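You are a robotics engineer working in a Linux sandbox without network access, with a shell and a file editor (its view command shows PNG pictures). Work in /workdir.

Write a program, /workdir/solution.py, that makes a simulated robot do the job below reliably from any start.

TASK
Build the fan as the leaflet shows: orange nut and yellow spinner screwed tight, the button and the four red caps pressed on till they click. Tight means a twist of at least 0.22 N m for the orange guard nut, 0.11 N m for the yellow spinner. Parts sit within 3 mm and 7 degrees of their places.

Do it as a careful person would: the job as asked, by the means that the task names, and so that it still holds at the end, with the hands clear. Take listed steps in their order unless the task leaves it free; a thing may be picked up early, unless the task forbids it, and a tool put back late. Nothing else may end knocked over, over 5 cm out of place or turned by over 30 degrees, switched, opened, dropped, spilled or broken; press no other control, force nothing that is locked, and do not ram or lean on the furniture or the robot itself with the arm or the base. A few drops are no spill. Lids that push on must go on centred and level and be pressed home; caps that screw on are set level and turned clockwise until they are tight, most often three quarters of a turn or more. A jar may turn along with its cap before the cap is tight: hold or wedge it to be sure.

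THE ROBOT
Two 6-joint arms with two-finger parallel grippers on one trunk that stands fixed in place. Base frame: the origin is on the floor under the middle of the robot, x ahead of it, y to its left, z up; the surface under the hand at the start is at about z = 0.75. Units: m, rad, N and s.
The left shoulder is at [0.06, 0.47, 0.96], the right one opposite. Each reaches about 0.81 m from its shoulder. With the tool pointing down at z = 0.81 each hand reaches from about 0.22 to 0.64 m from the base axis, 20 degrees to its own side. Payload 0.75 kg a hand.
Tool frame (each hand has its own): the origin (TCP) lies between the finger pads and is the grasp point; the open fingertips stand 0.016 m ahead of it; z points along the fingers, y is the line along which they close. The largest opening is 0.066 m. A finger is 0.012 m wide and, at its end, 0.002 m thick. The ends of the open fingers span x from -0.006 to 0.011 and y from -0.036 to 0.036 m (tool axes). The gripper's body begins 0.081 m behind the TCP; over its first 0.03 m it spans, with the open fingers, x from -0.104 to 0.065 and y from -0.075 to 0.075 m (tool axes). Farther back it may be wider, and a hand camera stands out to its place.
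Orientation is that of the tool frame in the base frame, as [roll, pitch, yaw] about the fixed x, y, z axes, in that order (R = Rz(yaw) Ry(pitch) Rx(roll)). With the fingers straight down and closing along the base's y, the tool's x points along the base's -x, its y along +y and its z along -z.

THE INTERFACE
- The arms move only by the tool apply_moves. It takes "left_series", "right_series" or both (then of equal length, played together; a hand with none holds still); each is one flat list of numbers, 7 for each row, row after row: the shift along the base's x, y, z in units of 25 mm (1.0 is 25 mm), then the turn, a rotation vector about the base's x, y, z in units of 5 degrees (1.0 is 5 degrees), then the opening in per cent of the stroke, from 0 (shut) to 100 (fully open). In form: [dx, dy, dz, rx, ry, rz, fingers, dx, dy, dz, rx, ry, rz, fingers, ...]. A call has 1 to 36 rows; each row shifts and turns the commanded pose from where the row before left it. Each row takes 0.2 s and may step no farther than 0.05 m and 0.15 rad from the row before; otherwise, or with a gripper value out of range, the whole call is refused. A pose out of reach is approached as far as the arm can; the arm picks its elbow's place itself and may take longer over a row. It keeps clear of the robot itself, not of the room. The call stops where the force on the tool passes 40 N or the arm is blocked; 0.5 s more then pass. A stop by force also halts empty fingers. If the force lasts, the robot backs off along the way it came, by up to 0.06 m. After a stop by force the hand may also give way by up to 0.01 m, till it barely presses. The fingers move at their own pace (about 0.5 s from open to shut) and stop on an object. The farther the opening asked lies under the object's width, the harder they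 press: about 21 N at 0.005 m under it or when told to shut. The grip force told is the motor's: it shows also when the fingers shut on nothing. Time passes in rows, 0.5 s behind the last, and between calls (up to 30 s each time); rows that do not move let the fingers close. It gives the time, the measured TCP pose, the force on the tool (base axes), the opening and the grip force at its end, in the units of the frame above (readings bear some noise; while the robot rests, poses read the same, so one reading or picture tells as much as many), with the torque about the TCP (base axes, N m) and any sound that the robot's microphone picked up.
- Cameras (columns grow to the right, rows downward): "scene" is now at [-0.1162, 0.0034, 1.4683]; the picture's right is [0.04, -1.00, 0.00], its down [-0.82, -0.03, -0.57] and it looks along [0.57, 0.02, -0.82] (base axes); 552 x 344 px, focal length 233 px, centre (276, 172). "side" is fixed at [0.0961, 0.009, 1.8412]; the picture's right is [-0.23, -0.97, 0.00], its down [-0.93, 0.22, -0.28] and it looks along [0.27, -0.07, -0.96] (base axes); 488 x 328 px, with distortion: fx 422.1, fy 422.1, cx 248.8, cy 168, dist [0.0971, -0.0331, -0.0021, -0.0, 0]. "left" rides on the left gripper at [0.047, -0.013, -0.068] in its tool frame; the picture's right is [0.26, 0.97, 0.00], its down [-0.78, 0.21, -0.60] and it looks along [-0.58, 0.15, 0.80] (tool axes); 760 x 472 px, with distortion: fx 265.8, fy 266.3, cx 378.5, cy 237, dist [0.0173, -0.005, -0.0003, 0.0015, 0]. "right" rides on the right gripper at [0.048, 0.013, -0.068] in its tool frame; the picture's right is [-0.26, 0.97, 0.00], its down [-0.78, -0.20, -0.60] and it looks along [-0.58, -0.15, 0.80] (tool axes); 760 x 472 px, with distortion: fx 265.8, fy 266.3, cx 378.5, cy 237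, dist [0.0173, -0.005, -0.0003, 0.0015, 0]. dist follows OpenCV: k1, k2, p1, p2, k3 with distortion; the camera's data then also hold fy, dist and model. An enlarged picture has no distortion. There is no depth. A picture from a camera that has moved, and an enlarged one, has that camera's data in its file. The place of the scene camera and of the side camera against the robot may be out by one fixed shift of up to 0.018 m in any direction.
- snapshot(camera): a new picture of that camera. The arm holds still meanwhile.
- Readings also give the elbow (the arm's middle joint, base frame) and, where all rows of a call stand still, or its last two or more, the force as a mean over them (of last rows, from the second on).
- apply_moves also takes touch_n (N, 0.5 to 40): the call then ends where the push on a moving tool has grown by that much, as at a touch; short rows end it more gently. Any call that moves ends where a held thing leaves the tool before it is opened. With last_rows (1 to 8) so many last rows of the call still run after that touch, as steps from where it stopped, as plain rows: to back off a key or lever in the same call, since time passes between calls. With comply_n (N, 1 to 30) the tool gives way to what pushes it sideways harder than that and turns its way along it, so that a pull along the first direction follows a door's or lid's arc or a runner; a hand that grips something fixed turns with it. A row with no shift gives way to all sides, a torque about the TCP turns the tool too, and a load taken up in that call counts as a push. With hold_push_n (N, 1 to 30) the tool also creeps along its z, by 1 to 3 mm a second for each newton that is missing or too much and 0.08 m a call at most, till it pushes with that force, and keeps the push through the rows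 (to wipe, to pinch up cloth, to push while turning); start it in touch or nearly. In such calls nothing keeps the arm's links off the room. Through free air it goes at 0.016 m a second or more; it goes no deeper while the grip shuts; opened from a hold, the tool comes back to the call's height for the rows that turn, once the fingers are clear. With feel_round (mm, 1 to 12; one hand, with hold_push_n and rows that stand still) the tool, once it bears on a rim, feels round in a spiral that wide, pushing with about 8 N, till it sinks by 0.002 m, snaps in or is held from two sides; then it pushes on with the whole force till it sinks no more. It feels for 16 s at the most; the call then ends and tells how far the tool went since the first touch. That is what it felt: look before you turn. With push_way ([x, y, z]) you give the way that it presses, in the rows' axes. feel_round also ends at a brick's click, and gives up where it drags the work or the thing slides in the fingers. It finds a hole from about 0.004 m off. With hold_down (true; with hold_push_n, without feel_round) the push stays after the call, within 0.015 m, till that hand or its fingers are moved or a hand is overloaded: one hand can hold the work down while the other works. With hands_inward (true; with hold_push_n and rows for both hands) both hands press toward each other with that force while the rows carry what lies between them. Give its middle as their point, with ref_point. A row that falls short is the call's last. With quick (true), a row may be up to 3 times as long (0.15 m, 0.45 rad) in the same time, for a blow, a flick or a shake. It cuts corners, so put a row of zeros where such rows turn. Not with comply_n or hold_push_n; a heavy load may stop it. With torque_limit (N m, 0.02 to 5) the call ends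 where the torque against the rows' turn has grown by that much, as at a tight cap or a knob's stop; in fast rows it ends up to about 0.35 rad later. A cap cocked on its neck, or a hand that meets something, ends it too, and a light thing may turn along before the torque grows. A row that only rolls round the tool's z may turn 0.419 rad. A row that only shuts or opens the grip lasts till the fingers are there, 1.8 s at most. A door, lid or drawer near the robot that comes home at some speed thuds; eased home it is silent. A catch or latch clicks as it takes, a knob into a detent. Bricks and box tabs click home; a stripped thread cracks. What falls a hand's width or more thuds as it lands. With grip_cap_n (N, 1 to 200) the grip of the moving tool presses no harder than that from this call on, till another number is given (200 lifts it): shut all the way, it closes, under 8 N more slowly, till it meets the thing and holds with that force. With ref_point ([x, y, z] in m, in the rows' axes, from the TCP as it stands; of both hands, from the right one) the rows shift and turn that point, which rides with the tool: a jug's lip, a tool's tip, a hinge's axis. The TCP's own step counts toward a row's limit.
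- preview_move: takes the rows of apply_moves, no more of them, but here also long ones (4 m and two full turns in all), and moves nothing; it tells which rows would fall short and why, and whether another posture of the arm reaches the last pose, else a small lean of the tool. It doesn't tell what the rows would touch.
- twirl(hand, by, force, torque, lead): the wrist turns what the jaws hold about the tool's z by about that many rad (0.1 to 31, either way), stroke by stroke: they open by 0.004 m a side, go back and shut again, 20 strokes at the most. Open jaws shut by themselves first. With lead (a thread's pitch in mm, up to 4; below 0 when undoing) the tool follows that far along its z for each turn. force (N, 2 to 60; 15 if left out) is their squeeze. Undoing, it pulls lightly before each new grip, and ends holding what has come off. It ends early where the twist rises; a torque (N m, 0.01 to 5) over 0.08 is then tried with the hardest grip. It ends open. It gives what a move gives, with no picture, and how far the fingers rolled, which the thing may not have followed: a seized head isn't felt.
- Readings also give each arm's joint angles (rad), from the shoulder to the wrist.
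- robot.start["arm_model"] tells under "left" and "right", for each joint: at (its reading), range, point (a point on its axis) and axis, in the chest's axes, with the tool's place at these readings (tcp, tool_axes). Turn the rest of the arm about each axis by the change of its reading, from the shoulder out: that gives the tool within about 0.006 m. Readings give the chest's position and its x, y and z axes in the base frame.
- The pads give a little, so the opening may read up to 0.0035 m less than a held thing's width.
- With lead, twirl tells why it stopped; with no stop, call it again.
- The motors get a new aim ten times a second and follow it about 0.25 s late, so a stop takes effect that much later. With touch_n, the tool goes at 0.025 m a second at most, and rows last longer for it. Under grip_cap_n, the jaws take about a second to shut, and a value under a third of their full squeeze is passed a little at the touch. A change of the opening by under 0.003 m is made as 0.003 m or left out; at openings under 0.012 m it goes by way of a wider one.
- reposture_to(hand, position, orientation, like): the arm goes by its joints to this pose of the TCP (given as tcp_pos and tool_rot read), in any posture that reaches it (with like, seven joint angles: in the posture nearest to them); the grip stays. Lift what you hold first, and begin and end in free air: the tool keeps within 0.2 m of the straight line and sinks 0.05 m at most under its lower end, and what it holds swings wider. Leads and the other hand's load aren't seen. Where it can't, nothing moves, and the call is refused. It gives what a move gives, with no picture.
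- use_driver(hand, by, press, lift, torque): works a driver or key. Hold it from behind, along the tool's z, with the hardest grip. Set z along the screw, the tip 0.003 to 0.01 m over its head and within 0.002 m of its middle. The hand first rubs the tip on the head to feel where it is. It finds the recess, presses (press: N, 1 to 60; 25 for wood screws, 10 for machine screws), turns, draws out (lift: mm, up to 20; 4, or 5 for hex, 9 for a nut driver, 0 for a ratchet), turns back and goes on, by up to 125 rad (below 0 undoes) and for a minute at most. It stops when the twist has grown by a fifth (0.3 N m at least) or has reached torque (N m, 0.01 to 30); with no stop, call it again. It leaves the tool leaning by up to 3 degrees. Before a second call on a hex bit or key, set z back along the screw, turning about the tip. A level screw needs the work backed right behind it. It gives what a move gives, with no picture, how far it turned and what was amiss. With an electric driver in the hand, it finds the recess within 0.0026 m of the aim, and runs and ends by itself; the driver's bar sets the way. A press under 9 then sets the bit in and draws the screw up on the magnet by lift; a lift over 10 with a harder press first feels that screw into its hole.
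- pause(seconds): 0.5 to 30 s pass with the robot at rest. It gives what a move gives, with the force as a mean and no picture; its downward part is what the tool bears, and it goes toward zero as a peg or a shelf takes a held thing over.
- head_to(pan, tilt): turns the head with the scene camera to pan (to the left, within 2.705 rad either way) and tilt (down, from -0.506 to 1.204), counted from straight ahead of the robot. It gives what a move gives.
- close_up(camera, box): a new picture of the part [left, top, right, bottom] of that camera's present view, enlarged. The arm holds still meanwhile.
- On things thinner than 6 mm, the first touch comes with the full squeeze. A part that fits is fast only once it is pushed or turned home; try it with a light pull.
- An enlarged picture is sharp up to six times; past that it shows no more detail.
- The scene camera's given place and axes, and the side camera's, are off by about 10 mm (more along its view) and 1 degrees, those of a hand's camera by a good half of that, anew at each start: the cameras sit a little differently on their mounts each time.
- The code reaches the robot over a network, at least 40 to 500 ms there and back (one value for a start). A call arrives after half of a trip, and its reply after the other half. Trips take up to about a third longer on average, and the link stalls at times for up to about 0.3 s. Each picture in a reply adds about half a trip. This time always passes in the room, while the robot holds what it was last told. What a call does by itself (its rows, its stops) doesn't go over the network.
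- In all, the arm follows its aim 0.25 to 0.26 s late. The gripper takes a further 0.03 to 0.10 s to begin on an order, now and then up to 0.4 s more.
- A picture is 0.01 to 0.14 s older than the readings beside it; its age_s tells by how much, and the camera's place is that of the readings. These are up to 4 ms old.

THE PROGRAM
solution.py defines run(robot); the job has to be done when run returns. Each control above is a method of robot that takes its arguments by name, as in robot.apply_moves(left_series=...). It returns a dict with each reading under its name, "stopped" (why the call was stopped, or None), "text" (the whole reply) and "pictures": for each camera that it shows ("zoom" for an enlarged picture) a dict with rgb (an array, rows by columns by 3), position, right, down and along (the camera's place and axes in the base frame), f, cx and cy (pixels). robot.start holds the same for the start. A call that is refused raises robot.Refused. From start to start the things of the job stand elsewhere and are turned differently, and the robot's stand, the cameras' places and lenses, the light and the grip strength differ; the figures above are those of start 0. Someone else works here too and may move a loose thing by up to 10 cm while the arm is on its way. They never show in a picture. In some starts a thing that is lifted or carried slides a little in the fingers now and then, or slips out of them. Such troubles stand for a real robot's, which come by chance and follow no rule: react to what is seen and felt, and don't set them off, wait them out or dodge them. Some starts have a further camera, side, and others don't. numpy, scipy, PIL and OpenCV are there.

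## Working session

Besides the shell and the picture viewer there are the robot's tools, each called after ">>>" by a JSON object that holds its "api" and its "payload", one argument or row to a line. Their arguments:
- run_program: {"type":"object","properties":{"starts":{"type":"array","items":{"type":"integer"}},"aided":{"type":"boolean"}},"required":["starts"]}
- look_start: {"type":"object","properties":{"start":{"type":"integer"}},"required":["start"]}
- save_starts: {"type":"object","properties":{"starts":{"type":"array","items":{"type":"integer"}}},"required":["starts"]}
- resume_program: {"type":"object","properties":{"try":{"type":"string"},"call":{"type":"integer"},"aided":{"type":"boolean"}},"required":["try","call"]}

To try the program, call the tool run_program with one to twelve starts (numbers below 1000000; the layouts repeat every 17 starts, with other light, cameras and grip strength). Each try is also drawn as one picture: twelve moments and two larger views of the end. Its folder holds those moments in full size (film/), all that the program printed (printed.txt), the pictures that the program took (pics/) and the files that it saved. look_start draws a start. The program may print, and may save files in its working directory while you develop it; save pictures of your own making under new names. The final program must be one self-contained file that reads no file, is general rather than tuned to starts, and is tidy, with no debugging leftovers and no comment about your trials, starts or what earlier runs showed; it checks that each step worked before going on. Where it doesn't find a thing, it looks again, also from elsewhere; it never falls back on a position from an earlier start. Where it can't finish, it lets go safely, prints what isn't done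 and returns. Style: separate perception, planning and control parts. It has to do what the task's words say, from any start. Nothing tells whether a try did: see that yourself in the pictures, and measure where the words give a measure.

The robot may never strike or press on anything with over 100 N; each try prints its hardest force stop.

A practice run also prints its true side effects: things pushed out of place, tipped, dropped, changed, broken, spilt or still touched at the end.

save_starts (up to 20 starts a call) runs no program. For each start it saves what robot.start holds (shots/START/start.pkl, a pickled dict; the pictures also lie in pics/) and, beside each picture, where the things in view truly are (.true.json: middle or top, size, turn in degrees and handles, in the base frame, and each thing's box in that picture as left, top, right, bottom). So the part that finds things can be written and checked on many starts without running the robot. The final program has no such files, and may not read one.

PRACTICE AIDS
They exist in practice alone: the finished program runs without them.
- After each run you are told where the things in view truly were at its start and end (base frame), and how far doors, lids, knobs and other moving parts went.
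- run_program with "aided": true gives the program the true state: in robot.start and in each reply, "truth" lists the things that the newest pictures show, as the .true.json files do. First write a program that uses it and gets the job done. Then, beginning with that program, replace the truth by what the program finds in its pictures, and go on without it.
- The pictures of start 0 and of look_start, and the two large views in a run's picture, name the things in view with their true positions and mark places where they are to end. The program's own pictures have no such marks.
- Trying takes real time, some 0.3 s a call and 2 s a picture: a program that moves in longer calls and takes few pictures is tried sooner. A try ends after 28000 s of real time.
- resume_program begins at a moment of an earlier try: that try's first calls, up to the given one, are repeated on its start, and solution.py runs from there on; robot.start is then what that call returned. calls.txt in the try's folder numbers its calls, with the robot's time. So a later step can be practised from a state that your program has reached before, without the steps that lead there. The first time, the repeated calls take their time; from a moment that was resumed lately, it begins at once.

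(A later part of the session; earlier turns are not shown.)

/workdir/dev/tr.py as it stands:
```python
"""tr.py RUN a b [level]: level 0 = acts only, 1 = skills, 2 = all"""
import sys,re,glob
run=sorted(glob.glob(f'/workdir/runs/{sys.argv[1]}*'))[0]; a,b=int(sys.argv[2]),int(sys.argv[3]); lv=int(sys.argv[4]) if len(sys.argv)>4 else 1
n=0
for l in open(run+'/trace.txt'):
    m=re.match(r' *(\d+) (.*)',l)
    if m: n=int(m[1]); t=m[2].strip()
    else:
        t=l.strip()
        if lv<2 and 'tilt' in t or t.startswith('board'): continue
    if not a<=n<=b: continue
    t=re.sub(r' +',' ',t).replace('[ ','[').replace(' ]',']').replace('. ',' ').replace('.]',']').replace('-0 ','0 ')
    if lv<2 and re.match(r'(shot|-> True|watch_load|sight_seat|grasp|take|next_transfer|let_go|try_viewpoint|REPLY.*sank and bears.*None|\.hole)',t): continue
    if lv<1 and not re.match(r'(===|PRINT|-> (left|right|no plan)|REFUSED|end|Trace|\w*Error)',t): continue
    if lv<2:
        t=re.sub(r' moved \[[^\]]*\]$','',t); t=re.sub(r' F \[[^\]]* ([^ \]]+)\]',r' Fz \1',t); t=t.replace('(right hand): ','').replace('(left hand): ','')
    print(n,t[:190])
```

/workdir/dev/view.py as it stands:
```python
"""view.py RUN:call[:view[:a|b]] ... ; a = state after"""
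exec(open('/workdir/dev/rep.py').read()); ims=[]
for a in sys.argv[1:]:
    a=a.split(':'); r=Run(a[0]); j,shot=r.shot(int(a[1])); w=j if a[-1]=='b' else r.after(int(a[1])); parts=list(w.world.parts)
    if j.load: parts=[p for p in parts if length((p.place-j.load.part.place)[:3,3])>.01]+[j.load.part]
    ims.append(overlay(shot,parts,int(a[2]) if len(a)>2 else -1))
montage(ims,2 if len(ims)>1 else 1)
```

```bash
cd /workdir; cat tmp/plan_c?.txt; python dev/tr.py 072_start77 140 222 2 | cut -c1-200 | head -90
```

```text
9 76+387s (155,-115) 10.3/14.6 (82,-85) 10.7/10.4 (97,-131) 11.2/11.0 (112,-100) 11.3/11.5 (155,-115) 11.4/15.9 (97,-70) 11.8/10.3 (126,-85) 12.2/13.2 (82,-115) 12.2/10.8
3 358+474s (82,-58) 18.7/23.4 (82,-103) 19.8/28.7 (82,-58) 20.3/25.1 (68,-88) 20.6/27.2 (97,-118) 21.6/36.1 (68,-133) 22.5/34.1 (97,-133) 23.0/35.6 (82,-148) 24.1/34.9
4 87+209s (68,-26) 18.6/31.4 (82,35) 19.3/28.9 (82,50) 19.5/25.8 (97,65) 19.8/22.8 (82,-56) 20.2/29.9 (68,80) 20.7/23.3 (97,-41) 21.1/30.6 (112,80) 21.7/28.5
6 74+104s (82,-70) 13.3/11.1 (155,-146) 13.9/18.9 (97,-100) 13.9/14.0 (97,-85) 14.4/12.4 (155,-85) 14.6/16.1 (155,-146) 14.8/19.4 (126,-115) 14.9/17.6 (112,-70) 14.9/11.3
12 52+107s (82,54) 17.8/22.1 (112,-51) 19.0/26.9 (97,85) 19.2/23.8 (112,69) 19.4/26.1 (68,85) 19.9/27.9 (82,115) 20.2/22.9 (97,100) 21.2/20.2 (126,115) 21.6/23.2
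7 60+1100s (117,99) 48.5/72.9 (68,-71) 25.8/55.3 (82,-86) 26.8/1030.4 (68,-41) 28.9/51.2 (68,65) 30.0/60.3 (68,-116) 30.5/1038.9 (68,-116) 30.9/1037.4 (112,-101) 31.9/1037.8 (82,80) 32.7/54.1
8 79+305s (68,-96) 26.4/30.9 (68,-96) 27.2/30.7 (97,-111) 36.2/43.3 (68,-141) 40.0/41.5 (82,-126) 40.5/38.1 (68,-186) 47.9/53.2 (82,-231) 48.2/918.2 (68,-186) 48.4/46.9
10 71+265s (82,-101) 25.4/42.0 (68,-71) 26.2/31.8 (97,-86) 27.4/40.3 (97,-86) 27.6/38.5 (68,-116) 27.7/64.0 (82,-131) 28.0/68.4 (97,-131) 28.4/51.3 (68,-41) 29.4/32.2
11 43+79s (82,-65) 14.1/16.7 (97,-81) 14.7/19.8 (140,-96) 17.3/24.7 (112,-50) 17.4/17.8 (112,-81) 17.8/20.4 (68,-96) 18.0/22.7 (68,-81) 18.3/22.1 (126,-126) 20.2/31.2
146 creep left -3.0 miss [-0.6 0.7 3.2] turn [-0.2 0 0.4] F [-10.7 -11.3 0.2]
147 shut 26.5 moved [-0.7 1.2 0.2]
147 -> True
159 let_go right 0.0410
164 shot 33 right 1
164  0.93/176 foot [441.8 -111.8 756.6] tilt 0.6 yaw 161.7 err [-1.4 -4.1 -0.2] tilt 0 moved [-0.5 -0.1 -0.4 0.4 0.4 0.2]
164 === act 4 cpu 84 wall 697
164 next_transfer
164 -> left rear guard [500.2 258.8 757.3] tilt 0.2 yaw -0.1 err [0.1 -1.3 -0.3] tilt 0 yaw -90.0 tilt 33 cost 2.1 step 1
164 take left rear guard [500.2 258.8 757.3] tilt 0.2 yaw -0.1 err [0.1 -1.3 -0.3] tilt 0 yaw -90.0 tilt 33 cost 2.1 step 1
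164 grasp left rear guard [500.2 258.8 757.3] tilt 0.2 yaw -0.1 err [0.1 -1.3 -0.3] tilt 0 yaw -90.0 tilt 33 cost 2.1 step 1
167 shot 34 left 1
167  0.75/260 rear guard [500.4 259.1 757.6] tilt 0.3 yaw -0.0 err [0.3 -1 0] tilt 0 yaw -90.0 moved [0.3 0.4 0.6 0.2 -0.2 0.1]
167  0.75/258 rear guard [500.4 259.1 757.6] tilt 0.3 yaw -0.0 err [0.3 -1 0] tilt 0 yaw -90.0 moved [0.2 0.4 0.3 0.1 -0.1 0.1]
173 creep left -0.0 miss [-0.4 -0.2 0.2] turn [-0.1 -0.1 0.3] F [-13.6 3.2 2]
174 shut 4.4 moved [0.2 -2.4 -0]
174 -> True
176 watch_load
177 shot 35 left 1
177  0.71/153 rear guard [501.1 261.5 800.1] tilt 2.0 yaw -3.3 err [0.1 -1.6 0.5] tilt 2 yaw -93.0 moved [1.3 1.3 -2.6 -0.1 -1.8 -2.7]
177  0.70/152 rear guard [501.1 261.5 800.1] tilt 2.0 yaw -3.3 err [0.1 -1.6 0.5] tilt 2 yaw -93.0 moved [1.3 1.3 -2.6 -0.1 -1.8 -2.7]
177  0.68/154 rear guard [501 261.4 800.1] tilt 2.0 yaw -2.4 err [0.1 -1.6 0.5] tilt 2 yaw -93.0 moved [1.3 1.2 3.4 -0.1 -1.8 -1.9]
177  0.70/152 rear guard [501.1 261.5 800.1] tilt 2.0 yaw -3.3 err [0.1 -1.6 0.5] tilt 2 yaw -93.0 moved [1.3 1.3 9.4 -0.1 -1.8 -2.7]
177 -> held [26.6 -84.3 44] [-31 -1.6 -48.2] o 4.4
177 -> True
177 bring_home rear guard
179 sight_seat rear guard
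179 watch_load
180 shot 36 left 1
180  0.69/152 rear guard [443 -111.3 947] tilt 1.1 yaw 72.2 err [-1.6 -1.6 -1.6] tilt 1 yaw -18.0 moved [0.1 0.3 -1 0.5 -0.1 0.1]
180  0.70/154 rear guard [443 -111.3 947] tilt 1.1 yaw 72.2 err [-1.6 -1.6 -1.6] tilt 1 yaw -18.0 moved [0.1 0.3 -1 0.5 0 0.1]
180  0.70/155 rear guard [443 -111.3 947] tilt 1.1 yaw 72.2 err [-1.6 -1.6 -1.6] tilt 1 yaw -18.0 moved [0.1 0.3 5.1 0.5 -0.1 0.1]
180  0.69/152 rear guard [443 -111.3 947] tilt 1.1 yaw 72.2 err [-1.6 -1.6 -1.6] tilt 1 yaw -18.0 moved [0.2 0.3 11 0.5 -0.1 0.1]
180 -> held [27.1 -83.9 44.8] [-31 -2.1 -48.1] o 4.4
180 ->
180  0.75/6 foot [441.3 -112.1 757] tilt 0.2 yaw 161.6 err [-2.7 -4 -0.1] tilt 0 moved [-0.5 -0.3 0 0.1 -0.2 -0.1]
180  0.16/9 foot [564.4 -149.4 756.6] tilt 0.1 yaw 6.6 err [177.5 -47.2 -0.4] tilt 0 moved [-2.5 2.4 -0.4 0.1 0 6.8]
180  0.75/6 foot [441.3 -112.1 757] tilt 0.2 yaw 161.6 err [-2.7 -4 -0.1] tilt 0 moved [-0.5 -0.3 0 0.1 -0.2 -0.1]
180 PRINT Setback: the fan is not where it was.
180 recover
183 === act 5 cpu 88 wall 731
183 put_back
183 set_down [545 265 757] [85.5 4.3 49.3]
184 watch_load
185 shot 37 left 1
185  0.83/182 rear guard [547.5 261.7 789.6] tilt 2.0 yaw 163.0 err [0.4 -1.5 -0.1] tilt 2 yaw 73.0 moved [-0.3 -0.1 -0.3 0 0.3 0.1]
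185  0.83/182 rear guard [547.5 261.7 789.6] tilt 2.0 yaw 163.0 err [0.4 -1.5 -0.1] tilt 2 yaw 73.0 moved [-0.3 -0.1 -0.3 0 0.3 0.1]
185  0.83/181 rear guard [547.5 261.7 789.6] tilt 2.0 yaw 163.0 err [0.4 -1.5 -0.1] tilt 2 yaw 73.0 moved [-0.3 -0.1 5.7 0 0.3 0.1]
185  0.83/182 rear guard [547.5 261.7 789.6] tilt 2.0 yaw 163.0 err [0.4 -1.5 -0.1] tilt 2 yaw 73.0 moved [-0.3 -0.1 11.7 0 0.3 0.1]
185 -> held [27.3 -83.7 45] [-31.1 -2.4 -48.1] o 4.4
191 creep left -1.7 miss [0.9 -0.2 1.7] turn [-0.2 -0.7 0] F [-7.5 7.5 0.9]
192 push 2 {} moved [0.3 0.1 -3.3 0.3 0 -0] F [-8.9 6.9 5.5] []
192 let_go left 0.0310
197 shot 38 left 1
197  0.93/321 rear guard [545.1 264.9 757.6] tilt 0.0 yaw 162.7 err [0.1 -2.1 -0] tilt 0 yaw 73.0 moved [0.8 -0.7 0.6 0 0 -0.2]
197 === act 6 cpu 88 wall 749
197 survey
202 shot 39 scene 4
202  0.97/687 propeller [369.7 113.9 757.1] tilt 0.4 yaw -2.0 err [-0.3 -1.2 0.1] tilt 0 moved [-0.1 0 0.2 0.2 0.1 0.1]
202  0.54/421 front guard [560.9 -386.9 753.1] tilt 3.9 yaw 29.4 err [-1.7 -2.2 -4] tilt 4 yaw 29.0 moved [-0.3 0.7 -0.3 0.2 0 0]
202  0.96/105 spinner [292.3 -115.2 757.2] tilt 0.3 yaw 0.2 err [-1.7 -1.2 -0.3] tilt 0 moved [0 0.2 0 0.1 -0.1 0.2]
202  1.00/43 cap [335.7 -425.8 757.3] tilt 0.2 yaw 0.0 err [-3.4 0.1 0.3] tilt 0 moved [0 0 0 0.1 -0.1 0]
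202  1.00/45 cap [292 -411 757.1] tilt 0.5 yaw -0.0 err [-3 -0.1 0.1] tilt 0 moved [-0.1 0.1 -0.1 0.3 -0.2 -0]
202  1.00/42 cap [376.7 -399.1 757.1] tilt 0.3 yaw 0.0 err [-3.3 -0.1 0.1] tilt 0 moved [0 0 -0.1 0 -0.2 0]
202  1.00/42 cap [390.8 -481 750.5] tilt 0.1 yaw -0.0 err [-4.2 1 0.5] tilt 0 moved [0 0 0.1 0.1 0 -0]
202  0.89/171 nut [405.7 -295.2 753.5] tilt 1.3 yaw -151.7 err [-0.2 -2.3 -3.5] tilt 0 moved [1 0.7 -0.4 0.7 0.5 -0.2]
202  0.83/852 rear guard [545.1 265.4 757.6] tilt 0.4 yaw 162.7 err [0.2 -1.8 0] tilt 0 yaw 73.0 moved [0 0.5 0.1 0.4 0.2 0]
202  0.91/467 foot [442.7 -111.4 755.8] tilt 0.5 yaw 161.8 err [-1 -3.9 -1.1] tilt 0 moved [0.8 0.5 -1.2 0.5 0.1 0.2]
202 ->
202 foot [442.7 -111.4 755.8] tilt 0.5 yaw 161.8 err [-1 -3.9 -1.1] tilt 0
202 button [347.1 -80.5 779.2] tilt 2.3 yaw 162.8 err [-0.7 -1.8 -0.3] tilt 0
202 propeller [369.8 113.8 756.9] tilt 0.2 yaw -2.0 err [-0.2 -1.2 -0.1] tilt 0
202 front guard [561.2 -387.6 753.4] tilt 3.7 yaw 29.4 err [-1.4 -2.8 -3.6] tilt 4 yaw 29.0
202 spinner [292.3 -115.4 757.2] tilt 0.1 yaw 0.0 err [-1.7 -1.4 -0.3] tilt 0
202 cap [335.7 -425.8 757.3] tilt 0.1 yaw -0.0 err [-3.3 0.2 0.3] tilt 0
202 cap [292.1 -411.1 757.2] tilt 0.2 yaw -0.0 err [-2.9 -0.1 0.2] tilt 0
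202 cap [376.8 -399.1 757.2] tilt 0.1 yaw 0.0 err [-3.3 -0.1 0.2] tilt 0
202 cap [390.8 -481 750.4] tilt 0.0 yaw -0.0 err [-4.2 1.1 0.4] tilt 0
202 nut [404.7 -295.9 753.9] tilt 0.6 yaw -151.5 err [-1.3 -2.9 -3.1] tilt 0
202 rear guard [545.1 264.9 757.6] tilt 0.0 yaw 162.7 err [0.1 -2.1 -0] tilt 0 yaw 73.0
202 next_transfer
202 -> left rear guard [545.1 264.9 757.6] tilt 0.0 yaw 162.7 err [0.1 -2.1 -0] tilt 0 yaw 73.0 tilt 33 cost 2.1 step 1
202 take left rear guard [545.1 264.9 757.6] tilt 0.0 yaw 162.7 err [0.1 -2.1 -0] tilt 0 yaw 73.0 tilt 33 cost 2.1 step 1
202 grasp left rear guard [545.1 264.9 757.6] tilt 0.0 yaw 162.7 err [0.1 -2.1 -0] tilt 0 yaw 73.0 tilt 33 cost 2.1 step 1
204 shot 40 left 1
204  0.92/325 rear guard [545.2 264.9 757.5] tilt 0.1 yaw 162.7 err [0.1 -2.1 -0.1] tilt 0 yaw 73.0 moved [0.1 0 0.5 0.1 -0.1 0]
210 creep left 0.4 miss [0.3 0.4 -0.1] turn [-0.1 0 -0.1] F [0.2 -0.8 3]
211 shut 4.4 moved [1.1 1.2 -0.1]
211 -> True
213 watch_load
```

```bash
cd /workdir; cat src/f_track.py src/i_holds.py
```

```text
# ======================================================================================
# Perception: finding the parts and the fan
# ======================================================================================

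LEAST_SCORE = {FOOT: 0.35, REAR: 0.2, FRONT: 0.13, GUARDS: 0.13, PROPELLER: 0.45, NUT: 0.22, SPINNER: 0.35,
               BUTTON: 0.25, CAP: 0.35}
LEAST_SHARE = 0.4
LEVEL = np.array([0.4, 0.4, 5]) * DEG       # how far a part that stands on the board may be turned from a guess


def lying_pose(kind):
    """A part on its side over the origin, its top towards x."""
    return pose([-kind.height / 2, 0, kind.radius], rot_y(np.pi / 2))


def middle_of(kind, place):
    return apply(place, kind.height / 2 * UP)


def is_near(kind, place, other, turn):
    """Whether two poses of a part are the same, but for the errors of measuring and for this much of a turn."""
    turned = length(difference(place, other)[3:]) if kind.period else angle_between(place[:3, 2], other[:3, 2])
    return length(middle_of(kind, place) - middle_of(kind, other)) < 10 * MM and turned < turn


def settled(kind, place):
    """Where a part ends up on the board once it is let go at a pose just over it."""
    if tilt_of(place) < 1:
        return lifted(righted(place), BOARD_TOP - place[2, 3])
    return pose(np.r_[middle_of(kind, place)[:2], BOARD_TOP], rot_z(heading(place[:3, 2]))) @ lying_pose(kind)


def end_for_end(kind, place):
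    return place @ pose(kind.height * UP, rot_y(np.pi))


def stances(kind, point, world):
    """The ways in which a small part may rest over a point, likeliest first, as (pose, doubt of the turn) pairs."""
    beyond, doubt = world.beyond_board(point), 6 * MM
    if beyond < doubt:
        yield pose(np.r_[point[:2], BOARD_TOP]), LEVEL * [1, 1, 0.01]
    if beyond > kind.radius - doubt:
        yield pose(np.r_[point[:2], TABLE_TOP]), LEVEL * [1, 1, 0.01]
    if -doubt < beyond < kind.radius + doubt:
        outwards = unit([world.beyond_board(point + 1e-3 * axis) - beyond for axis in np.eye(3)])
        slope = np.arcsin((BOARD_TOP - TABLE_TOP) / (1.4 * kind.radius))
        leaning = pose(rotation=rot(np.cross(UP, outwards) * slope))
        middle = np.r_[point[:2], TABLE_TOP + kind.radius * np.sin(slope) + kind.height / 2 * np.cos(slope)]
        yield shifted(leaning, middle - middle_of(kind, leaning)), np.array([10, 10, 0.05]) * DEG
    for yaw in np.arange(12) * 30 * DEG:
        yield pose(np.r_[point[:2], world.floor(point)], rot_z(yaw)) @ lying_pose(kind), np.array([2, 2, 15]) * DEG


def settle_small(shot, kind, point, world, others):
    """Fits a small part that was seen over a point, whichever way it rests."""
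    best = None
    for rank, (guess, turn) in enumerate(stances(kind, point, world)):
        fit = measure(shot, kind, guess, others, np.array([5, 5, 1]) * MM, turn, 5 * MM)
        fit.share -= 0.04 * (tilt_of(guess) > 1)
        if best is None or fit.share > best.share + 0.02:
            best = fit
        if best.share > 0.93 and rank == 0:
            break
    return best


def hole_contrast(shot, kind, place, height):
    """How much the middle of one end of a knob stands out from the ring around it. A bright one may be a gleam."""
    rings = [np.c_[circle(radius, 16), np.full(16, height)] for radius in (1 * MM, 2.2 * MM, 5 * MM, 6 * MM)]
    rgb = shot.colours(apply(place, np.array(rings)))[0]
    darker = np.log(np.median(rgb[2:].sum(-1)) + 20) - np.log(rgb[:2].sum(-1) + 20)
    return float(np.maximum(darker, -0.4 * darker).mean())


def right_way_round(shot, kind, place):
    """Turns a knob's pose end for end if the end that faces the camera shows that it is the other one."""
    facing_share = unit(shot.camera[:3, 3] - middle_of(kind, place)) @ place[:3, 2]
    if kind is NUT or abs(facing_share) < 0.3:
        return place
    top_shows = facing_share > 0
    holed = hole_contrast(shot, kind, place, kind.height * top_shows) > 0.2
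    return end_for_end(kind, place) if holed == top_shows else place


def fit_candidate(shot, kind, place, world, others):
    """Fits a part at a place that a search has turned up."""
    if kind in SMALL:
        return settle_small(shot, kind, place[:3, 3], world, others)
    astride = world.beyond_board(place[:3, 3]) > -kind.radius and kind is not FOOT
    shift, turn = np.array([5, 5, 3 if astride else 1]) * MM, 4 * DEG if astride else LEVEL
    return measure(shot, kind, place, others, shift, turn, 7 * MM)


def refit(shot, world, part):
    """The best fit for a loose part that should be near its known place; None if nothing like it shows there."""
    kind, others = part.kind, world.without(part).parts
    point = middle_of(kind, part.place)
    floor = np.r_[point[:2], world.floor(point)]
    yaws = heading(part.place[:3, 0]) + np.arange(-3, 4) * 4 * DEG if kind.period else None
    found = [place for score, place in search(shot, kind, floor, (0.025, 0.025), yaws) if score > LEAST_SCORE[kind]]
    if kind in SMALL:
        found = sorted(found, key=lambda place: length(place[:2, 3] - point[:2])) + [pose(floor)]
    fits = [fit_candidate(shot, kind, place, world, others) for place in found[:1] if not world.is_astray(part)]
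    if not fits or fits[0].share < 0.9:
        fits.append(measure(shot, kind, part.place, others, 4 * MM, 5 * DEG, 6 * MM))
        fits[-1].share -= 0.05
    best = max(fits, key=lambda fit: fit.share)
    return best if best.share > LEAST_SHARE + 0.15 * (kind in SMALL) else None


def refind(shot, world, part):
    """The present pose of a loose part, turned like its known one where it looks the same; None if it is gone."""
    fit, kind = refit(shot, world, part), part.kind
    if fit is None or kind not in SMALL:
        return fit and fit.place
    place = fit.place if fit.place[:3, 2] @ part.place[:3, 2] > -0.7 else end_for_end(kind, fit.place)
    if not part.inspected or not is_near(kind, place, part.place, 30 * DEG):
        place = right_way_round(shot, kind, place)
    return pose(place[:3, 3], rot_between(part.place[:3, 2], place[:3, 2]) @ part.place[:3, :3])


def still_there(shot, world, part):
    fit = measure(shot, part.kind, part.place, world.without(part).parts, 1.5 * MM, 1 * DEG, 4 * MM)
    return fit.share > (0.7 if part.kind in SMALL else 0.35 if part.kind is FRONT else 0.5)


def accounted_for(shot, kind, place, parts):
    """Whether what was found at a place lies within one of these parts, or in line with one as the camera sees it."""
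    eye, point = shot.camera[:3, 3], middle_of(kind, place)
    for part in parts:
        middle = middle_of(part.kind, part.place)
        if part.kind is not FOOT and length(middle - point) < 0.7 * max(part.kind.radius, kind.radius) + 6 * MM:
            return True
        if part.kind.paint == kind.paint and length(np.cross(middle - eye, unit(point - eye))) < part.kind.radius + 5 * MM:
            return True
    ray = apply(inverse(shot.camera), point)
    return bool(first_hits(ray[None] / ray[2], shot.bodies(parts))[0][0] < ray[2]) and kind in SMALL


def missing_kinds(world):
    return [kind for kind in (REAR, PROPELLER, FRONT, NUT, SPINNER, CAP, BUTTON)
            for _ in range(sum(s.kind is kind for s in world.steps_left) - sum(p.kind is kind for p in world.loose))]


def is_other_guard(shot, world, kind, fit):
    """Whether a fit of one guard is rather a view of the other one."""
    other = {REAR: FRONT, FRONT: REAR}.get(kind)
    rival = other and refit(shot, world, Part(other, settled(other, fit.place)))
    return bool(rival) and rival.share > fit.share + 0.05


def find_missing(shot, world, kinds, least=0.5):
    """Adds to the world whichever of its missing parts of these kinds the shot shows."""
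    for kind in kinds:
        for score, place in search(shot, kind, world.board[:3, 3], BOARD_HALF + [0.07, 0.14]):
            if kind not in missing_kinds(world) or score < LEAST_SCORE[kind]:
                break
            if not accounted_for(shot, kind, place, world.parts):
                fit = fit_candidate(shot, kind, place, world, world.parts)
                if fit.share > (0.3 if kind is FRONT else least) and not is_other_guard(shot, world, kind, fit):
                    world.loose.append(Part(kind, fit.place))


def as_one(parts):
    """Parts as one kind, in the frame of the first."""
    frame = inverse(parts[0].place)
    return Kind("group", joined(*((part.kind.mesh, frame @ part.place) for part in parts)), parts[0].kind.paint)


def track_fan(shot, world, within, load=(), least=LEAST_SHARE):
    """Brings the fan's pose up to date, which may be this far off. Tells whether the fan was found."""
    anchor = world.on_fan(REAR) or world.foot
    kind = GUARDS if world.on_fan(FRONT) else anchor.kind
    others = [part for part in (*world.parts, *load) if part is not anchor and (kind, part.kind) != (GUARDS, FRONT)]
    guess = righted(anchor.place)
    guess[2, 3] = BOARD_TOP + (anchor.kind is REAR) * STEPS[1].home[2, 3]
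    shift, turn, reach = np.array([3, 3, 1]) * MM, LEVEL, 3 * MM
    if within > 5 * MM:
        turns = min(kind.period / 2, 25 * within if kind is FOOT else 12 * within)
        found = search(shot, kind, guess[:3, 3], (within, within), heading(guess[:3, 0]) + np.arange(-turns, turns, 0.06))
        if not found or found[0][0] < 0.5 * LEAST_SCORE[kind]:
            return False
        guess, reach = found[0][1], 6 * MM
        moved = guess @ inverse(anchor.place)
        others = [Part(part.kind, moved @ part.place) if part in world.fan else part for part in others]
    elif any(part.kind in (REAR, FRONT) for part in load):
        shift, turn, reach, least = np.array([1, 1, 0.7]) * MM, 0.5 * DEG, 2 * MM, 0.25
    shape = as_one([anchor, world.on_fan(FRONT)]) if kind is GUARDS else kind
    fit = measure(shot, shape, guess, others, shift, turn, reach)
    yaw = rear_turn(shot, fit.place, [*world.loose, *load]) if anchor.kind is REAR else 0
    if abs(yaw) > 1 * DEG:
        turned = fit.place @ pose(rotation=rot_z(yaw))
        others = [Part(part.kind, turned @ inverse(guess) @ part.place) if part.kind is CAP and part in world.fan else part
                  for part in others]
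        fit = max(fit, measure(shot, shape, turned, others, shift, turn, reach), key=lambda fit: fit.share)
    if fit.share < least or fit.share * fit.count < 16:
        return False
    world.move_fan(fit.place @ inverse(anchor.place))
    return True


def locate_fan(shot, world, load=()):
    """Tracks the fan in ever wider bounds, in case it has been moved. Failing that, a poorer match in place will do."""
    return (any(track_fan(shot, world, within, load) for within in (4 * MM, 25 * MM, 125 * MM))
            or track_fan(shot, world, 4 * MM, load, 0.8 * LEAST_SHARE))


def seated_pose(shot, world, step, known):
    """The pose of a part that was last known to be about on its seat; None if it does not show there."""
    seat, play, best = world.seat(step), 0.6 if step.kind in SMALL else 2, None
    over = inverse(seat) @ known
    yaws = heading(over[:3, 0]) + np.arange(0, 90 if step.kind is PROPELLER else 1, 6) * DEG
    shift, turn = np.array([play, play, 4]) * MM, np.array([2, 2, 3]) * DEG
    tries = [(seat @ pose(over[2, 3] * UP, rot_z(yaw)), 1, 0) for yaw in yaws]
    for guess, scale, handicap in tries + [(known, 1, 0.1), (known, 2.5, 0.15)] * (step.kind not in SMALL):
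        fit = measure(shot, step.kind, guess, world.parts, scale * shift, scale * turn, scale * 4 * MM)
        best = fit if best is None or fit.share > best.share + handicap else best
        if best.share > 0.8:
            break
    return best.place if best.share > LEAST_SHARE else None


def is_seated(step, error):
    """Whether a part with this pose in the frame of its home is on its seat, though perhaps not yet fastened."""
    tilt, turn = (7 * DEG, np.inf) if step.kind in SMALL or step.kind is PROPELLER else (2.2 * DEG, 4 * DEG)
    return (length(error[:2, 3]) < 3.5 * MM and error[2, 3] < step.rest + 3.5 * MM and tilt_of(error) < tilt
            and abs(heading(error[:3, 0])) < turn)


def held_pose(shot, kind, held, others):
    """A held part's pose in the tool frame; None if it does not show. It may have drooped, slid or tipped there."""
    shift, turn = np.array([3, 0.4, 3]) * MM, np.array([1, 5, 2]) * DEG
    if kind is REAR:
        shift, turn = np.array([5, 2, 8]) * MM, np.array([6, 6, 3]) * DEG
    if kind in SMALL:
        moved = [pose(PAD, rot_y(angle)) @ pose(-PAD) @ held for angle in (-20 * DEG, 20 * DEG)]
    else:
        moved = [inverse(shot.tool) @ lifted(shot.tool @ held, -depth) for depth in (6 * MM, 12 * MM)]
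    best = None
    for guess, scale, handicap in [(held, 1, 0), (held, 3, 0.03)] + [(guess, 1.5, 0.1) for guess in moved]:
        fit = measure(shot, kind, shot.tool @ guess, others, scale * shift, scale * turn, scale * 4 * MM, shot.tool[:3, :3])
        best = fit if best is None or fit.share > best.share + handicap else best
        if best.share > 0.85:
            break
    return inverse(shot.tool) @ best.place if best.share > LEAST_SHARE else None

# ======================================================================================
# Planning: how to hold a part and where to take it
# ======================================================================================

FULL_OPENING = 66 * MM
LOOK_BACK = 55 * MM         # how far short of a part the hand stops to look at it
HOVER = 12 * MM             # how high a part is held over its seat for the last look
STEEPEST = 38 * DEG         # how far the hand can lean just above the board
RELAY_COST = 3.0
LYING_COST = 12.0
YAWS = np.arange(24) * 15 * DEG


@dataclass
class Grip:
    """Where the pads take a part."""
    height: float
    width: float
    gap: float = 14 * MM    # how much wider the fingers open to pass it
    radius: float = 0.0     # how far from its axis

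    @property
    def wide(self):
        return min(FULL_OPENING, self.width + self.gap)

    @property
    def loose(self):
        """The opening that just frees the part."""
        return self.width + 8 * MM


GRIPS = {FOOT: Grip(107 * MM, 27 * MM), REAR: Grip(36 * MM, 5 * MM, 23 * MM, 85.5 * MM),
         FRONT: Grip(51 * MM, 40 * MM), PROPELLER: Grip(24.5 * MM, 32.2 * MM), NUT: Grip(10 * MM, 47.7 * MM),
         SPINNER: Grip(12 * MM, 27 * MM), BUTTON: Grip(11 * MM, 22 * MM), CAP: Grip(12 * MM, 16 * MM)}


def hold_pose(kind, side, tilt, hand=1):
    """The tool's pose in a part's frame. A leaning hand holds nearer to its tips, which keeps them off the floor."""
    grip, rotation = GRIPS[kind], facing(side, tilt)
    pad = PAD + 3 * MM * np.sin(2 * tilt) ** 2 * UP
    height = grip.height if abs(tilt) < 2 else kind.height - grip.height
    return pose(height * UP + hand * grip.radius * level(side + np.pi / 2) - rotation @ pad, rotation)


def likenesses(kind):
    """The turns about its axis that make no difference to a part's fit."""
    return turns_about_z(np.arange(4) * np.pi / 2 if kind in (REAR, FRONT) else YAWS)


@functools.cache
def holds_of(kind):
    """The tilts of the distinct ways to hold a part, and their poses by way and by likeness."""
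    tilts = [0, 8, 15, 22, 28, 33, 38, 42] + [52, 58, 90, 142, 148] * (kind in SMALL)
    ways = list(itertools.product(YAWS[:6] if kind in (REAR, FRONT) else [0.0],
                                  np.unique(np.outer(tilts, [DEG, -DEG])), (1, -1) if kind is REAR else (1,)))
    return np.array([way[1] for way in ways]), np.array([likenesses(kind) @ hold_pose(kind, *way) for way in ways])


def tilt_cost(tilts):
    steepness = (np.minimum(np.abs(tilts), 50 * DEG) / (30 * DEG)) ** 2
    return 0.5 * (steepness + steepness ** 2) * np.where(tilts < 0, 1.3, 1)


def add_crowding(costs, obstacles, tools, opening, chain=None):
    """Adds the crowding to the costs of tool poses, leaving out those that cannot be the least in their row."""
    sums = np.full(costs.shape, np.inf)
    for row in np.ndindex(costs.shape[:-1]):
        for k in np.argsort(costs[row]):
            if costs[row][k] >= sums[row].min():
                break
            sums[row][k] = costs[row][k] + obstacles.crowding(tools[row][k], opening, chain)
    return sums


def pick_costs(chain, kind, tools, obstacles=None):
    """What it costs to take or leave a part at each of an array of tool poses."""
    costs = chain.strain(tools) + 0.2 * chain.strain(backed(tools, LOOK_BACK)) + 5 * tools[..., 2, 1] ** 2
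    costs[tools[..., 2, 2] > -np.cos(48 * DEG)] = np.inf
    return add_crowding(costs, obstacles, tools, GRIPS[kind].wide, chain) if obstacles else costs


def seat_costs(chain, step, tools, obstacles=None):
    """What it costs to bring a part home with each of an array of tool poses."""
    costs = chain.strain(lifted(tools, step.over + HOVER)) + 0.2 * chain.strain(tools)
    costs[tools[..., 2, 2] > -np.cos(48 * DEG)] = np.inf
    return add_crowding(costs, obstacles, tools, GRIPS[step.kind].loose, chain) if obstacles else costs


@functools.cache
def seat_crowding(step):
    """The crowding of each of a part's holds at its seat, which is the same wherever the fan stands."""
    place = pose(WORK_PLACE)
    obstacles = Obstacles(World(place, None, []).before(step, place), walls=False)
    return np.array([[obstacles.crowding(tool, GRIPS[step.kind].loose) if tilt_of(tool) > 132 * DEG else np.inf
                      for tool in way] for way in place @ step.home @ holds_of(step.kind)[1]])


def seat_costs_by_way(chain, step, foot_place, obstacles=None):
    tilts, holds = holds_of(step.kind)
    costs = seat_costs(chain, step, foot_place @ step.home @ holds, obstacles)
    return (costs if obstacles else costs + seat_crowding(step)).min(1) + tilt_cost(tilts)


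@dataclass
class Transfer:
    """A part to be taken by an arm with a hold; it goes to a spot on the board, or else to a step's seat."""
    cost: float
    side: str = None
    part: Part = None
    hold: np.ndarray = None
    spot: np.ndarray = None
    step: Step = None


NO_TRANSFER = Transfer(np.inf)


def cheapest(plans):
    return min([NO_TRANSFER, *plans], key=lambda plan: plan.cost)


def plan_fitting(chains, world, parts, step):
    """The best way to take one of these parts straight to its seat."""
    holds, obstacles, plans = holds_of(step.kind)[1], Obstacles(world), []
    for side, chain in chains.items():
        seats = seat_costs_by_way(chain, step, world.foot.place, obstacles)
        ways = np.flatnonzero(np.isfinite(seats))
        for part in parts if len(ways) else []:
            costs = pick_costs(chain, part.kind, part.place @ holds[ways], obstacles) + seats[ways, None]
            best = np.unravel_index(np.argmin(costs), costs.shape)
            plans.append(Transfer(costs[best], side, part, holds[ways][best], step=step))
    return cheapest(plans)


def plan_seating(chain, world, step, held):
    """The turn about its axis with which a part in the hand is best brought home; None if there is none."""
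    turns = likenesses(step.kind) if step.kind in (REAR, FRONT) else turns_about_z(np.arange(72) * 5 * DEG)
    tools = world.seat(step) @ turns @ inverse(held)
    for height in (0.0, step.rest):
        costs = seat_costs(chain, step, lifted(tools, height), Obstacles(world))
        if np.isfinite(costs.min()):
            return turns[np.argmin(costs)]
    return None


def plan_release(world, part, tool):
    """How wide the fingers can open around a part without coming near to anything else."""
    grip, obstacles = GRIPS[part.kind], Obstacles(world)
    openings = np.linspace(min(FULL_OPENING, grip.width + 26 * MM), grip.loose, 7)
    rooms = [min(obstacles.hand_room(tool, opening), obstacles.floor_room(tool, opening), 4 * MM) for opening in openings]
    return openings[np.argmax(np.array(rooms) > max(rooms) - 0.5 * MM)]


def plan_push(chains, world, step):
    """How the shut fingertips are best set on the top of a part at its home."""
    obstacles, plans = Obstacles(world.before(step, world.foot.place)), []
    tips = np.r_[PAD[:2], FINGER_SECTIONS[-1, 0]]
    for (side, chain), tilt in itertools.product(chains.items(), np.array([0, 10, 20, 30, 40]) * DEG):
        holds = np.array([pose(step.kind.height * UP - facing(yaw, tilt) @ tips, facing(yaw, tilt)) for yaw in YAWS])
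        tools = world.seat(step) @ holds
        costs = add_crowding(chain.strain(lifted(tools, 15 * MM)) + tilt_cost(tilt), obstacles, tools, 0.0, chain)
        plans.append(Transfer(costs.min(), side, world.fitted[step], holds[np.argmin(costs)], step=step))
    return cheapest(plans)


def plan_viewpoint(chains, world, part, axis=None):
    """An arm and a pose from which its camera sees a part from close by, along an axis if one is given."""
    obstacles, sight, point = Obstacles(world), unit(np.array([-47.0, 0, 68])), middle_of(part.kind, part.place)
    rotations = [facing(yaw, tilt * DEG) for yaw in YAWS for tilt in (-15, 0, 15, 30)]
    tools = np.array([pose(point - distance * turn @ sight, turn) for turn in rotations for distance in (0.08, 0.12, 0.16)])
    rays = tools[:, :3, :3] @ sight
    others = cKDTree(np.vstack([apply(other.place, other.kind.cloud) for other in world.parts if other is not part]))
    gaps = others.query(point - rays[:, None] * np.linspace(0.01, 0.16, 31)[:, None], distance_upper_bound=AMPLE)[0]
    costs = 20 * np.linalg.norm(tools[:, :3, 3] - point, axis=1) + 2 * shortfall(gaps, 12 * MM).sum(1)
    costs += 4 * (1 + rays[:, 2]) if axis is None else 12 * shortfall(np.abs(rays @ axis), 0.65)
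    options = [(cost, side, tool) for side, chain in chains.items() for cost, tool in zip(costs + chain.strain(tools), tools)]
    for cost, side, tool in sorted(options, key=lambda option: option[0]):
        if np.isfinite(cost) and obstacles.room(chains[side], tool, FULL_OPENING) > 15 * MM:
            return side, tool
    return None, None


def plan_lowering(chain, world, kind, spot, hold, held):
    """The tool's pose for setting down a part that lies in the hand otherwise than the planned hold has it."""
    planned, obstacles = spot @ hold, Obstacles(world)
    righting = rotvec(rot_between((planned @ held)[:3, 2], spot[:3, 2]))
    for share in (1.0, 0.5, 0.0):
        tool = nudged(planned, np.r_[0, 0, 0, share * righting])
        points = apply(tool @ held, kind.mesh.points)
        tool = shifted(tool, np.r_[(spot - tool @ held)[:2, 3], (world.floor(points) - points[:, 2]).max()])
        if np.isfinite(chain.strain(tool) + obstacles.crowding(tool, GRIPS[kind].wide, chain)):
            break
    return tool


def resting_pose(kind, tilt):
    """How a part that is held with a tilt is set down: upright or on its side, or at a lean that it drops back from."""
    lying = abs(tilt) > 70 * DEG
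    rotation = rot_y(np.sign(tilt) * max(lying * np.pi / 2, abs(tilt) - STEEPEST))
    middle, lowest = rotation[0, 2] * kind.height / 2, (kind.mesh.points @ rotation[2]).min()
    return pose([-middle * lying, 0, -lowest], rotation)


def free_spots(kind, board, taken):
    """Places on the board where a part can stand clear of these points, and what their nearness costs."""
    margin = [55 * MM, -61 * MM] if kind is FRONT else min(kind.radius, 40 * MM) + 15 * MM
    spots = apply(board, level_grid(np.zeros(3), BOARD_HALF - margin, 20 * MM).reshape(-1, 3))
    gaps = cKDTree(taken[:, :2]).query(spots[:, :2])[0] - kind.radius
    return spots[gaps > 15 * MM], 2 * shortfall(gaps[gaps > 15 * MM], 60 * MM) ** 2


class Prospect:
    """How a part could be taken on from one place or another once its turn has come, with the foot at a station."""

    def __init__(self, chains, world, part, station):
        steps = world.steps_for(part.kind)
        self.chains, self.kind = chains, part.kind
        due = steps[0] is world.steps_left[0] and station is world.foot.place
        self.world = (world if due else world.before(steps[0], station)).without(part)
        self.obstacles = Obstacles(self.world)
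        self.seats = {side: np.min([seat_costs_by_way(chain, step, station, self.obstacles) for step in steps], 0)
                      for side, chain in chains.items()}

    def cost(self, place, exact=True):
        """The cost of taking it to its seat if it stands, else of standing it up."""
        tilts, holds = holds_of(self.kind)
        best = np.inf
        for side, chain in self.chains.items():
            after = self.seats[side] if tilt_of(place) < 1 else np.where(np.abs(tilts) < 70 * DEG, LYING_COST, np.inf)
            ways = np.isfinite(after)
            picks = pick_costs(chain, self.kind, place @ holds[ways], self.obstacles if exact else None)
            best = (picks + after[ways, None]).min(initial=best)
        return best


def relay_options(chain, side, part, picks, spots, spot_costs):
    """Ways for an arm to set a part down, costed as if nothing else stood near the spot."""
    tilts, holds = holds_of(part.kind)
    ways = np.flatnonzero(np.isfinite(picks.min(1)))
    if not len(ways):
        return
    chosen = holds[ways, np.argmin(picks[ways], 1)]
    tools = turns_about_z(YAWS) @ np.array([resting_pose(part.kind, tilts[way]) @ holds[way, 0] for way in ways])[:, None]
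    way_costs = picks.min(1) + tilt_cost(tilts) + LYING_COST * (np.abs(tilts) > 70 * DEG)
    for spot, spot_cost in zip(spots, spot_costs):
        costs = pick_costs(chain, part.kind, shifted(tools, spot)) + way_costs[ways, None]
        for way, turn in zip(*np.unravel_index(np.argsort(costs, None)[:24:4], costs.shape)):
            place = shifted(tools[way, turn], spot) @ inverse(chosen[way])
            yield Transfer(costs[way, turn] + spot_cost, side, part, chosen[way], place)


def plan_relay(chains, world, part, station, keep_clear=()):
    """The best way to set a part down so that it can be fitted when the foot is at a station."""
    kind, prospect, rest = part.kind, Prospect(chains, world, part, station), world.without(part)
    now, meanwhile = Obstacles(world), Obstacles(rest)
    spots, costs = free_spots(kind, world.board, np.vstack([rest.cloud(), prospect.world.cloud(), *keep_clear]))
    costs += np.linalg.norm(spots - part.place[:3, 3], axis=1) + [prospect.cost(pose(spot), False) for spot in spots]
    options = [plan for side, chain in chains.items() for plan in relay_options(
        chain, side, part, pick_costs(chain, kind, part.place @ holds_of(kind)[1], now), spots, costs)]
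    plans = []
    for plan in sorted(options, key=lambda plan: plan.cost):
        if len(plans) == 20 or plan.cost >= cheapest(plans).cost:
            break
        plan.cost += meanwhile.crowding(plan.spot @ plan.hold, GRIPS[kind].wide, chains[plan.side])
        if np.isfinite(plan.cost):
            rest_place = settled(kind, plan.spot)
            plan.cost += prospect.cost(rest_place) - min(prospect.cost(rest_place, False), LYING_COST)
            plans += [plan] * bool(np.isfinite(plan.cost))
    return cheapest(plans)


def plan_unloading(chain, world, taken):
    """A spot for a part that was taken for a transfer which cannot be done."""
    kind, obstacles = taken.part.kind, Obstacles(world)
    picks = np.where(np.abs(holds_of(kind)[1] - taken.hold).max((2, 3)) < 1e-6, 0, np.inf)
    spots, costs = free_spots(kind, world.board, world.cloud())
    costs += 3 * np.linalg.norm(spots - taken.part.place[:3, 3], axis=1)
    options = sorted(relay_options(chain, taken.side, taken.part, picks, spots, costs), key=lambda plan: plan.cost)
    return next((plan for plan in options if np.isfinite(
        plan.cost + obstacles.crowding(plan.spot @ plan.hold, GRIPS[kind].wide, chain))), NO_TRANSFER)


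def plan_fetching(chains, world, part, station, keep_clear=()):
    """A relay for a part, or else for one that stands in the way of the hand that would take it."""
    plan = plan_relay(chains, world, part, station, keep_clear)
    if plan.part:
        return plan
    plan = plan_relay(chains, World(world.board, world.foot, [part], world.fitted), part, station, keep_clear)
    if not plan.part:
        return plan
    tool = part.place @ plan.hold
    hand = apply(tool, HAND_CLOUD)
    for other in sorted(world.without(part).loose, key=lambda other: length((other.place - part.place)[:3, 3])):
        if Obstacles(World(world.board, other, []), walls=False).hand_room(tool, GRIPS[part.kind].wide) < 5 * MM:
            low = hand[hand[:, 2] < BOARD_TOP + other.kind.height]
            plan = plan_relay(chains, world, other, station, [low, *keep_clear])
            if plan.part:
                return plan
    return NO_TRANSFER
```

```bash
cd /workdir; python dev/view.py 072_start77:180 072_start77:216 072_start77:254 072_start77:359; python dev/tr.py 072_start77 214 397 2 | grep -E "PRINT|foot \[|held|cost" | grep -v "grasp\|take" | cut -c1-170 | head -60
```

```text
214 -> held [26.4 -84.5 43.8] [-31.4 -1.2 -47.9] o 4.4
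216 -> held [26.8 -84.2 44.4] [-31.5 -1.6 -47.9] o 4.4
216  0.78/7 foot [441.9 -111.2 756.8] tilt 0.2 yaw 161.8 err [-2.2 -3 -0.3] tilt 0 moved [-0.7 0.1 -0.2 0 -0.2 -0]
216  0.12/8 foot [571.7 -145.8 757] tilt 0.2 yaw 4.5 err [185.1 -44.3 -0.1] tilt 0 moved [4 5.6 0 -0.1 0.1 4.6]
216  0.78/7 foot [441.9 -111.2 756.8] tilt 0.2 yaw 161.8 err [-2.2 -3 -0.3] tilt 0 moved [-0.7 0.1 -0.2 0 -0.2 -0]
216 PRINT Setback: the fan is not where it was.
221 -> held [35.8 -82.1 49.8] [-32.5 -4.4 -47] o 3.4
240  0.90/467 foot [442.7 -111.4 755.7] tilt 0.5 yaw 161.8 err [-0.9 -3.9 -1.1] tilt 0 moved [0 0 -1.3 0.5 0.2 0]
240 foot [442.7 -111.4 755.7] tilt 0.5 yaw 161.8 err [-0.9 -3.9 -1.1] tilt 0
240 -> left rear guard [544.7 264.1 757.6] tilt 0.1 yaw 159.9 err [-0.3 -1.9 -0] tilt 0 yaw 70.0 tilt 33 cost 2.2 step 1
252 -> held [25.9 -84.5 44] [-31.4 -1.2 -47.9] o 4.4
254 -> held [26.2 -84.3 44.6] [-31.4 -1.7 -47.9] o 4.4
254  0.73/8 foot [441.7 -111.7 756.9] tilt 0.4 yaw 161.7 err [-2.6 -3.7 -0.3] tilt 0 moved [-1 -0.3 -0.1 0.2 -0.3 -0.1]
254  0.18/13 foot [571.8 -145.6 756.3] tilt 0.3 yaw 4.7 err [184.9 -43.7 -0.7] tilt 0 moved [4.1 5.8 -0.7 -0.3 0 4.8]
254  0.73/8 foot [441.7 -111.7 756.9] tilt 0.4 yaw 161.7 err [-2.6 -3.7 -0.3] tilt 0 moved [-1 -0.3 -0.1 0.2 -0.3 -0.1]
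254 PRINT Setback: the fan is not where it was.
259 -> held [32.3 -83.8 50.9] [-32 -2.7 -47.5] o 3.4
278  0.90/466 foot [442.6 -111.3 755.8] tilt 0.5 yaw 161.8 err [-1 -3.9 -1] tilt 0 moved [0 0 -1.2 0.5 0.2 -0]
278 foot [442.6 -111.3 755.8] tilt 0.5 yaw 161.8 err [-1 -3.9 -1] tilt 0
278 -> left rear guard [545.9 264.7 757.3] tilt 0.1 yaw 163.3 err [-0.1 -1.4 -0.3] tilt 0 yaw 73.0 tilt 33 cost 2.1 step 1
290 -> held [25.2 -84.7 44] [-31.6 -1 -47.8] o 4.4
292 -> held [25.5 -84.4 44.5] [-31.6 -1.4 -47.7] o 4.4
292  0.50/3 foot [442.2 -111.2 756.8] tilt 0.2 yaw 161.8 err [-1.9 -2.9 -0.3] tilt 0 moved [-0.5 0.2 -0.2 -0.1 -0.1 -0]
292  0.20/16 foot [571.2 -144.7 756.5] tilt 0.1 yaw -2.7 err [184.5 -46.9 -0.5] tilt 0 moved [3.6 -0.9 -0.5 -0.1 0 4.2]
292  0.50/3 foot [442.2 -111.2 756.8] tilt 0.2 yaw 161.8 err [-1.9 -2.9 -0.3] tilt 0 moved [-0.5 0.2 -0.2 -0.1 -0.1 -0]
292 PRINT Setback: the fan is not where it was.
296 REPLY 19 (left hand): the held thing left the tool; None
301 PRINT Setback: the left arm stopped: stopped in row 19 (left hand): the held thing left the tool; the commanded pose is now the measured one.
306  0.91/470 foot [442.7 -111.4 755.7] tilt 0.5 yaw 161.8 err [-0.9 -3.9 -1.1] tilt 0 moved [0.1 0 -1.3 0.5 0.2 0]
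306 foot [442.7 -111.4 755.7] tilt 0.5 yaw 161.8 err [-0.9 -3.9 -1.1] tilt 0
306 -> left rear guard [526.1 160.1 757.2] tilt 0.4 yaw 50.2 err [-0.8 -1.1 -0.4] tilt 0 yaw 50.0 tilt 33 cost 2.2 step 1
318 -> held [26 -84.1 43.7] [-31.3 -1.7 -48] o 4.4
320 -> held [26.2 -83.9 44.5] [-31.3 -2.1 -48] o 4.4
320  0.67/8 foot [442.1 -110.8 756.7] tilt 0.2 yaw 161.8 err [-1.9 -2.5 -0.4] tilt 0 moved [-0.6 0.5 -0.3 -0.1 -0.2 -0]
320  0.17/10 foot [570.2 -154 757.7] tilt 0.2 yaw 2.9 err [183.6 -53.7 0.7] tilt 0 moved [2.6 -2.6 0.7 0.2 0.1 2.9]
320  0.67/8 foot [442.1 -110.8 756.7] tilt 0.2 yaw 161.8 err [-1.9 -2.5 -0.4] tilt 0 moved [-0.6 0.5 -0.3 -0.1 -0.2 -0]
320 PRINT Setback: the fan is not where it was.
325 -> held [26.6 -83.6 44.7] [-31.3 -2.5 -47.9] o 4.4
343  0.91/458 foot [442.6 -111.3 755.9] tilt 0.6 yaw 161.8 err [-1 -3.9 -0.9] tilt 0 moved [-0.1 0.1 -1.1 0.5 0.2 -0]
343 foot [442.6 -111.3 755.9] tilt 0.6 yaw 161.8 err [-1 -3.9 -0.9] tilt 0
343 -> left rear guard [504.9 295.3 757.4] tilt 0.2 yaw 118.8 err [-0.2 -1.7 -0.2] tilt 0 yaw 119.0 tilt 33 cost 2.1 step 1
356 -> held [24.5 -84.6 44.3] [-31.1 -1.1 -48.1] o 4.4
359 -> held [24.9 -84.3 45] [-31.2 -1.5 -48] o 4.4
359  0.00/0 foot [442.6 -111.3 757] tilt 0.0 yaw 161.8 err [-1.3 -3.2 0] tilt 0 moved [0 0 0 0 0 0]
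359  0.20/16 foot [570.7 -150.6 758.2] tilt 0.4 yaw -1.3 err [184.5 -52.2 1] tilt 0 moved [3.1 -1.8 1.2 0 0.4 5.6]
359  0.00/0 foot [442.6 -111.3 757] tilt 0.0 yaw 161.8 err [-1.3 -3.2 0] tilt 0 moved [0 0 0 0 0 0]
359 PRINT Setback: the fan is not where it was.
364 -> held [25.2 -84 45.3] [-31.2 -1.9 -48] o 4.4
384  0.90/456 foot [442.6 -111.3 755.9] tilt 0.6 yaw 161.8 err [-1 -3.9 -0.9] tilt 0 moved [0 0 -1.1 0.5 0.2 -0]
384 foot [442.6 -111.3 755.9] tilt 0.6 yaw 161.8 err [-1 -3.9 -0.9] tilt 0
384 -> left rear guard [506 297.7 757.4] tilt 0.2 yaw 121.7 err [-0.1 -1.4 -0.2] tilt 0 yaw 122.0 tilt 33 cost 2.1 step 1
396 -> held [25.6 -84.7 44.9] [-31 -1 -48.2] o 4.4
397 REPLY 16 (left hand): the held thing left the tool; None
397 PRINT Setback: the left arm stopped: stopped in row 16 (left hand): the held thing left the tool; the commanded pose is now the measured one.
```

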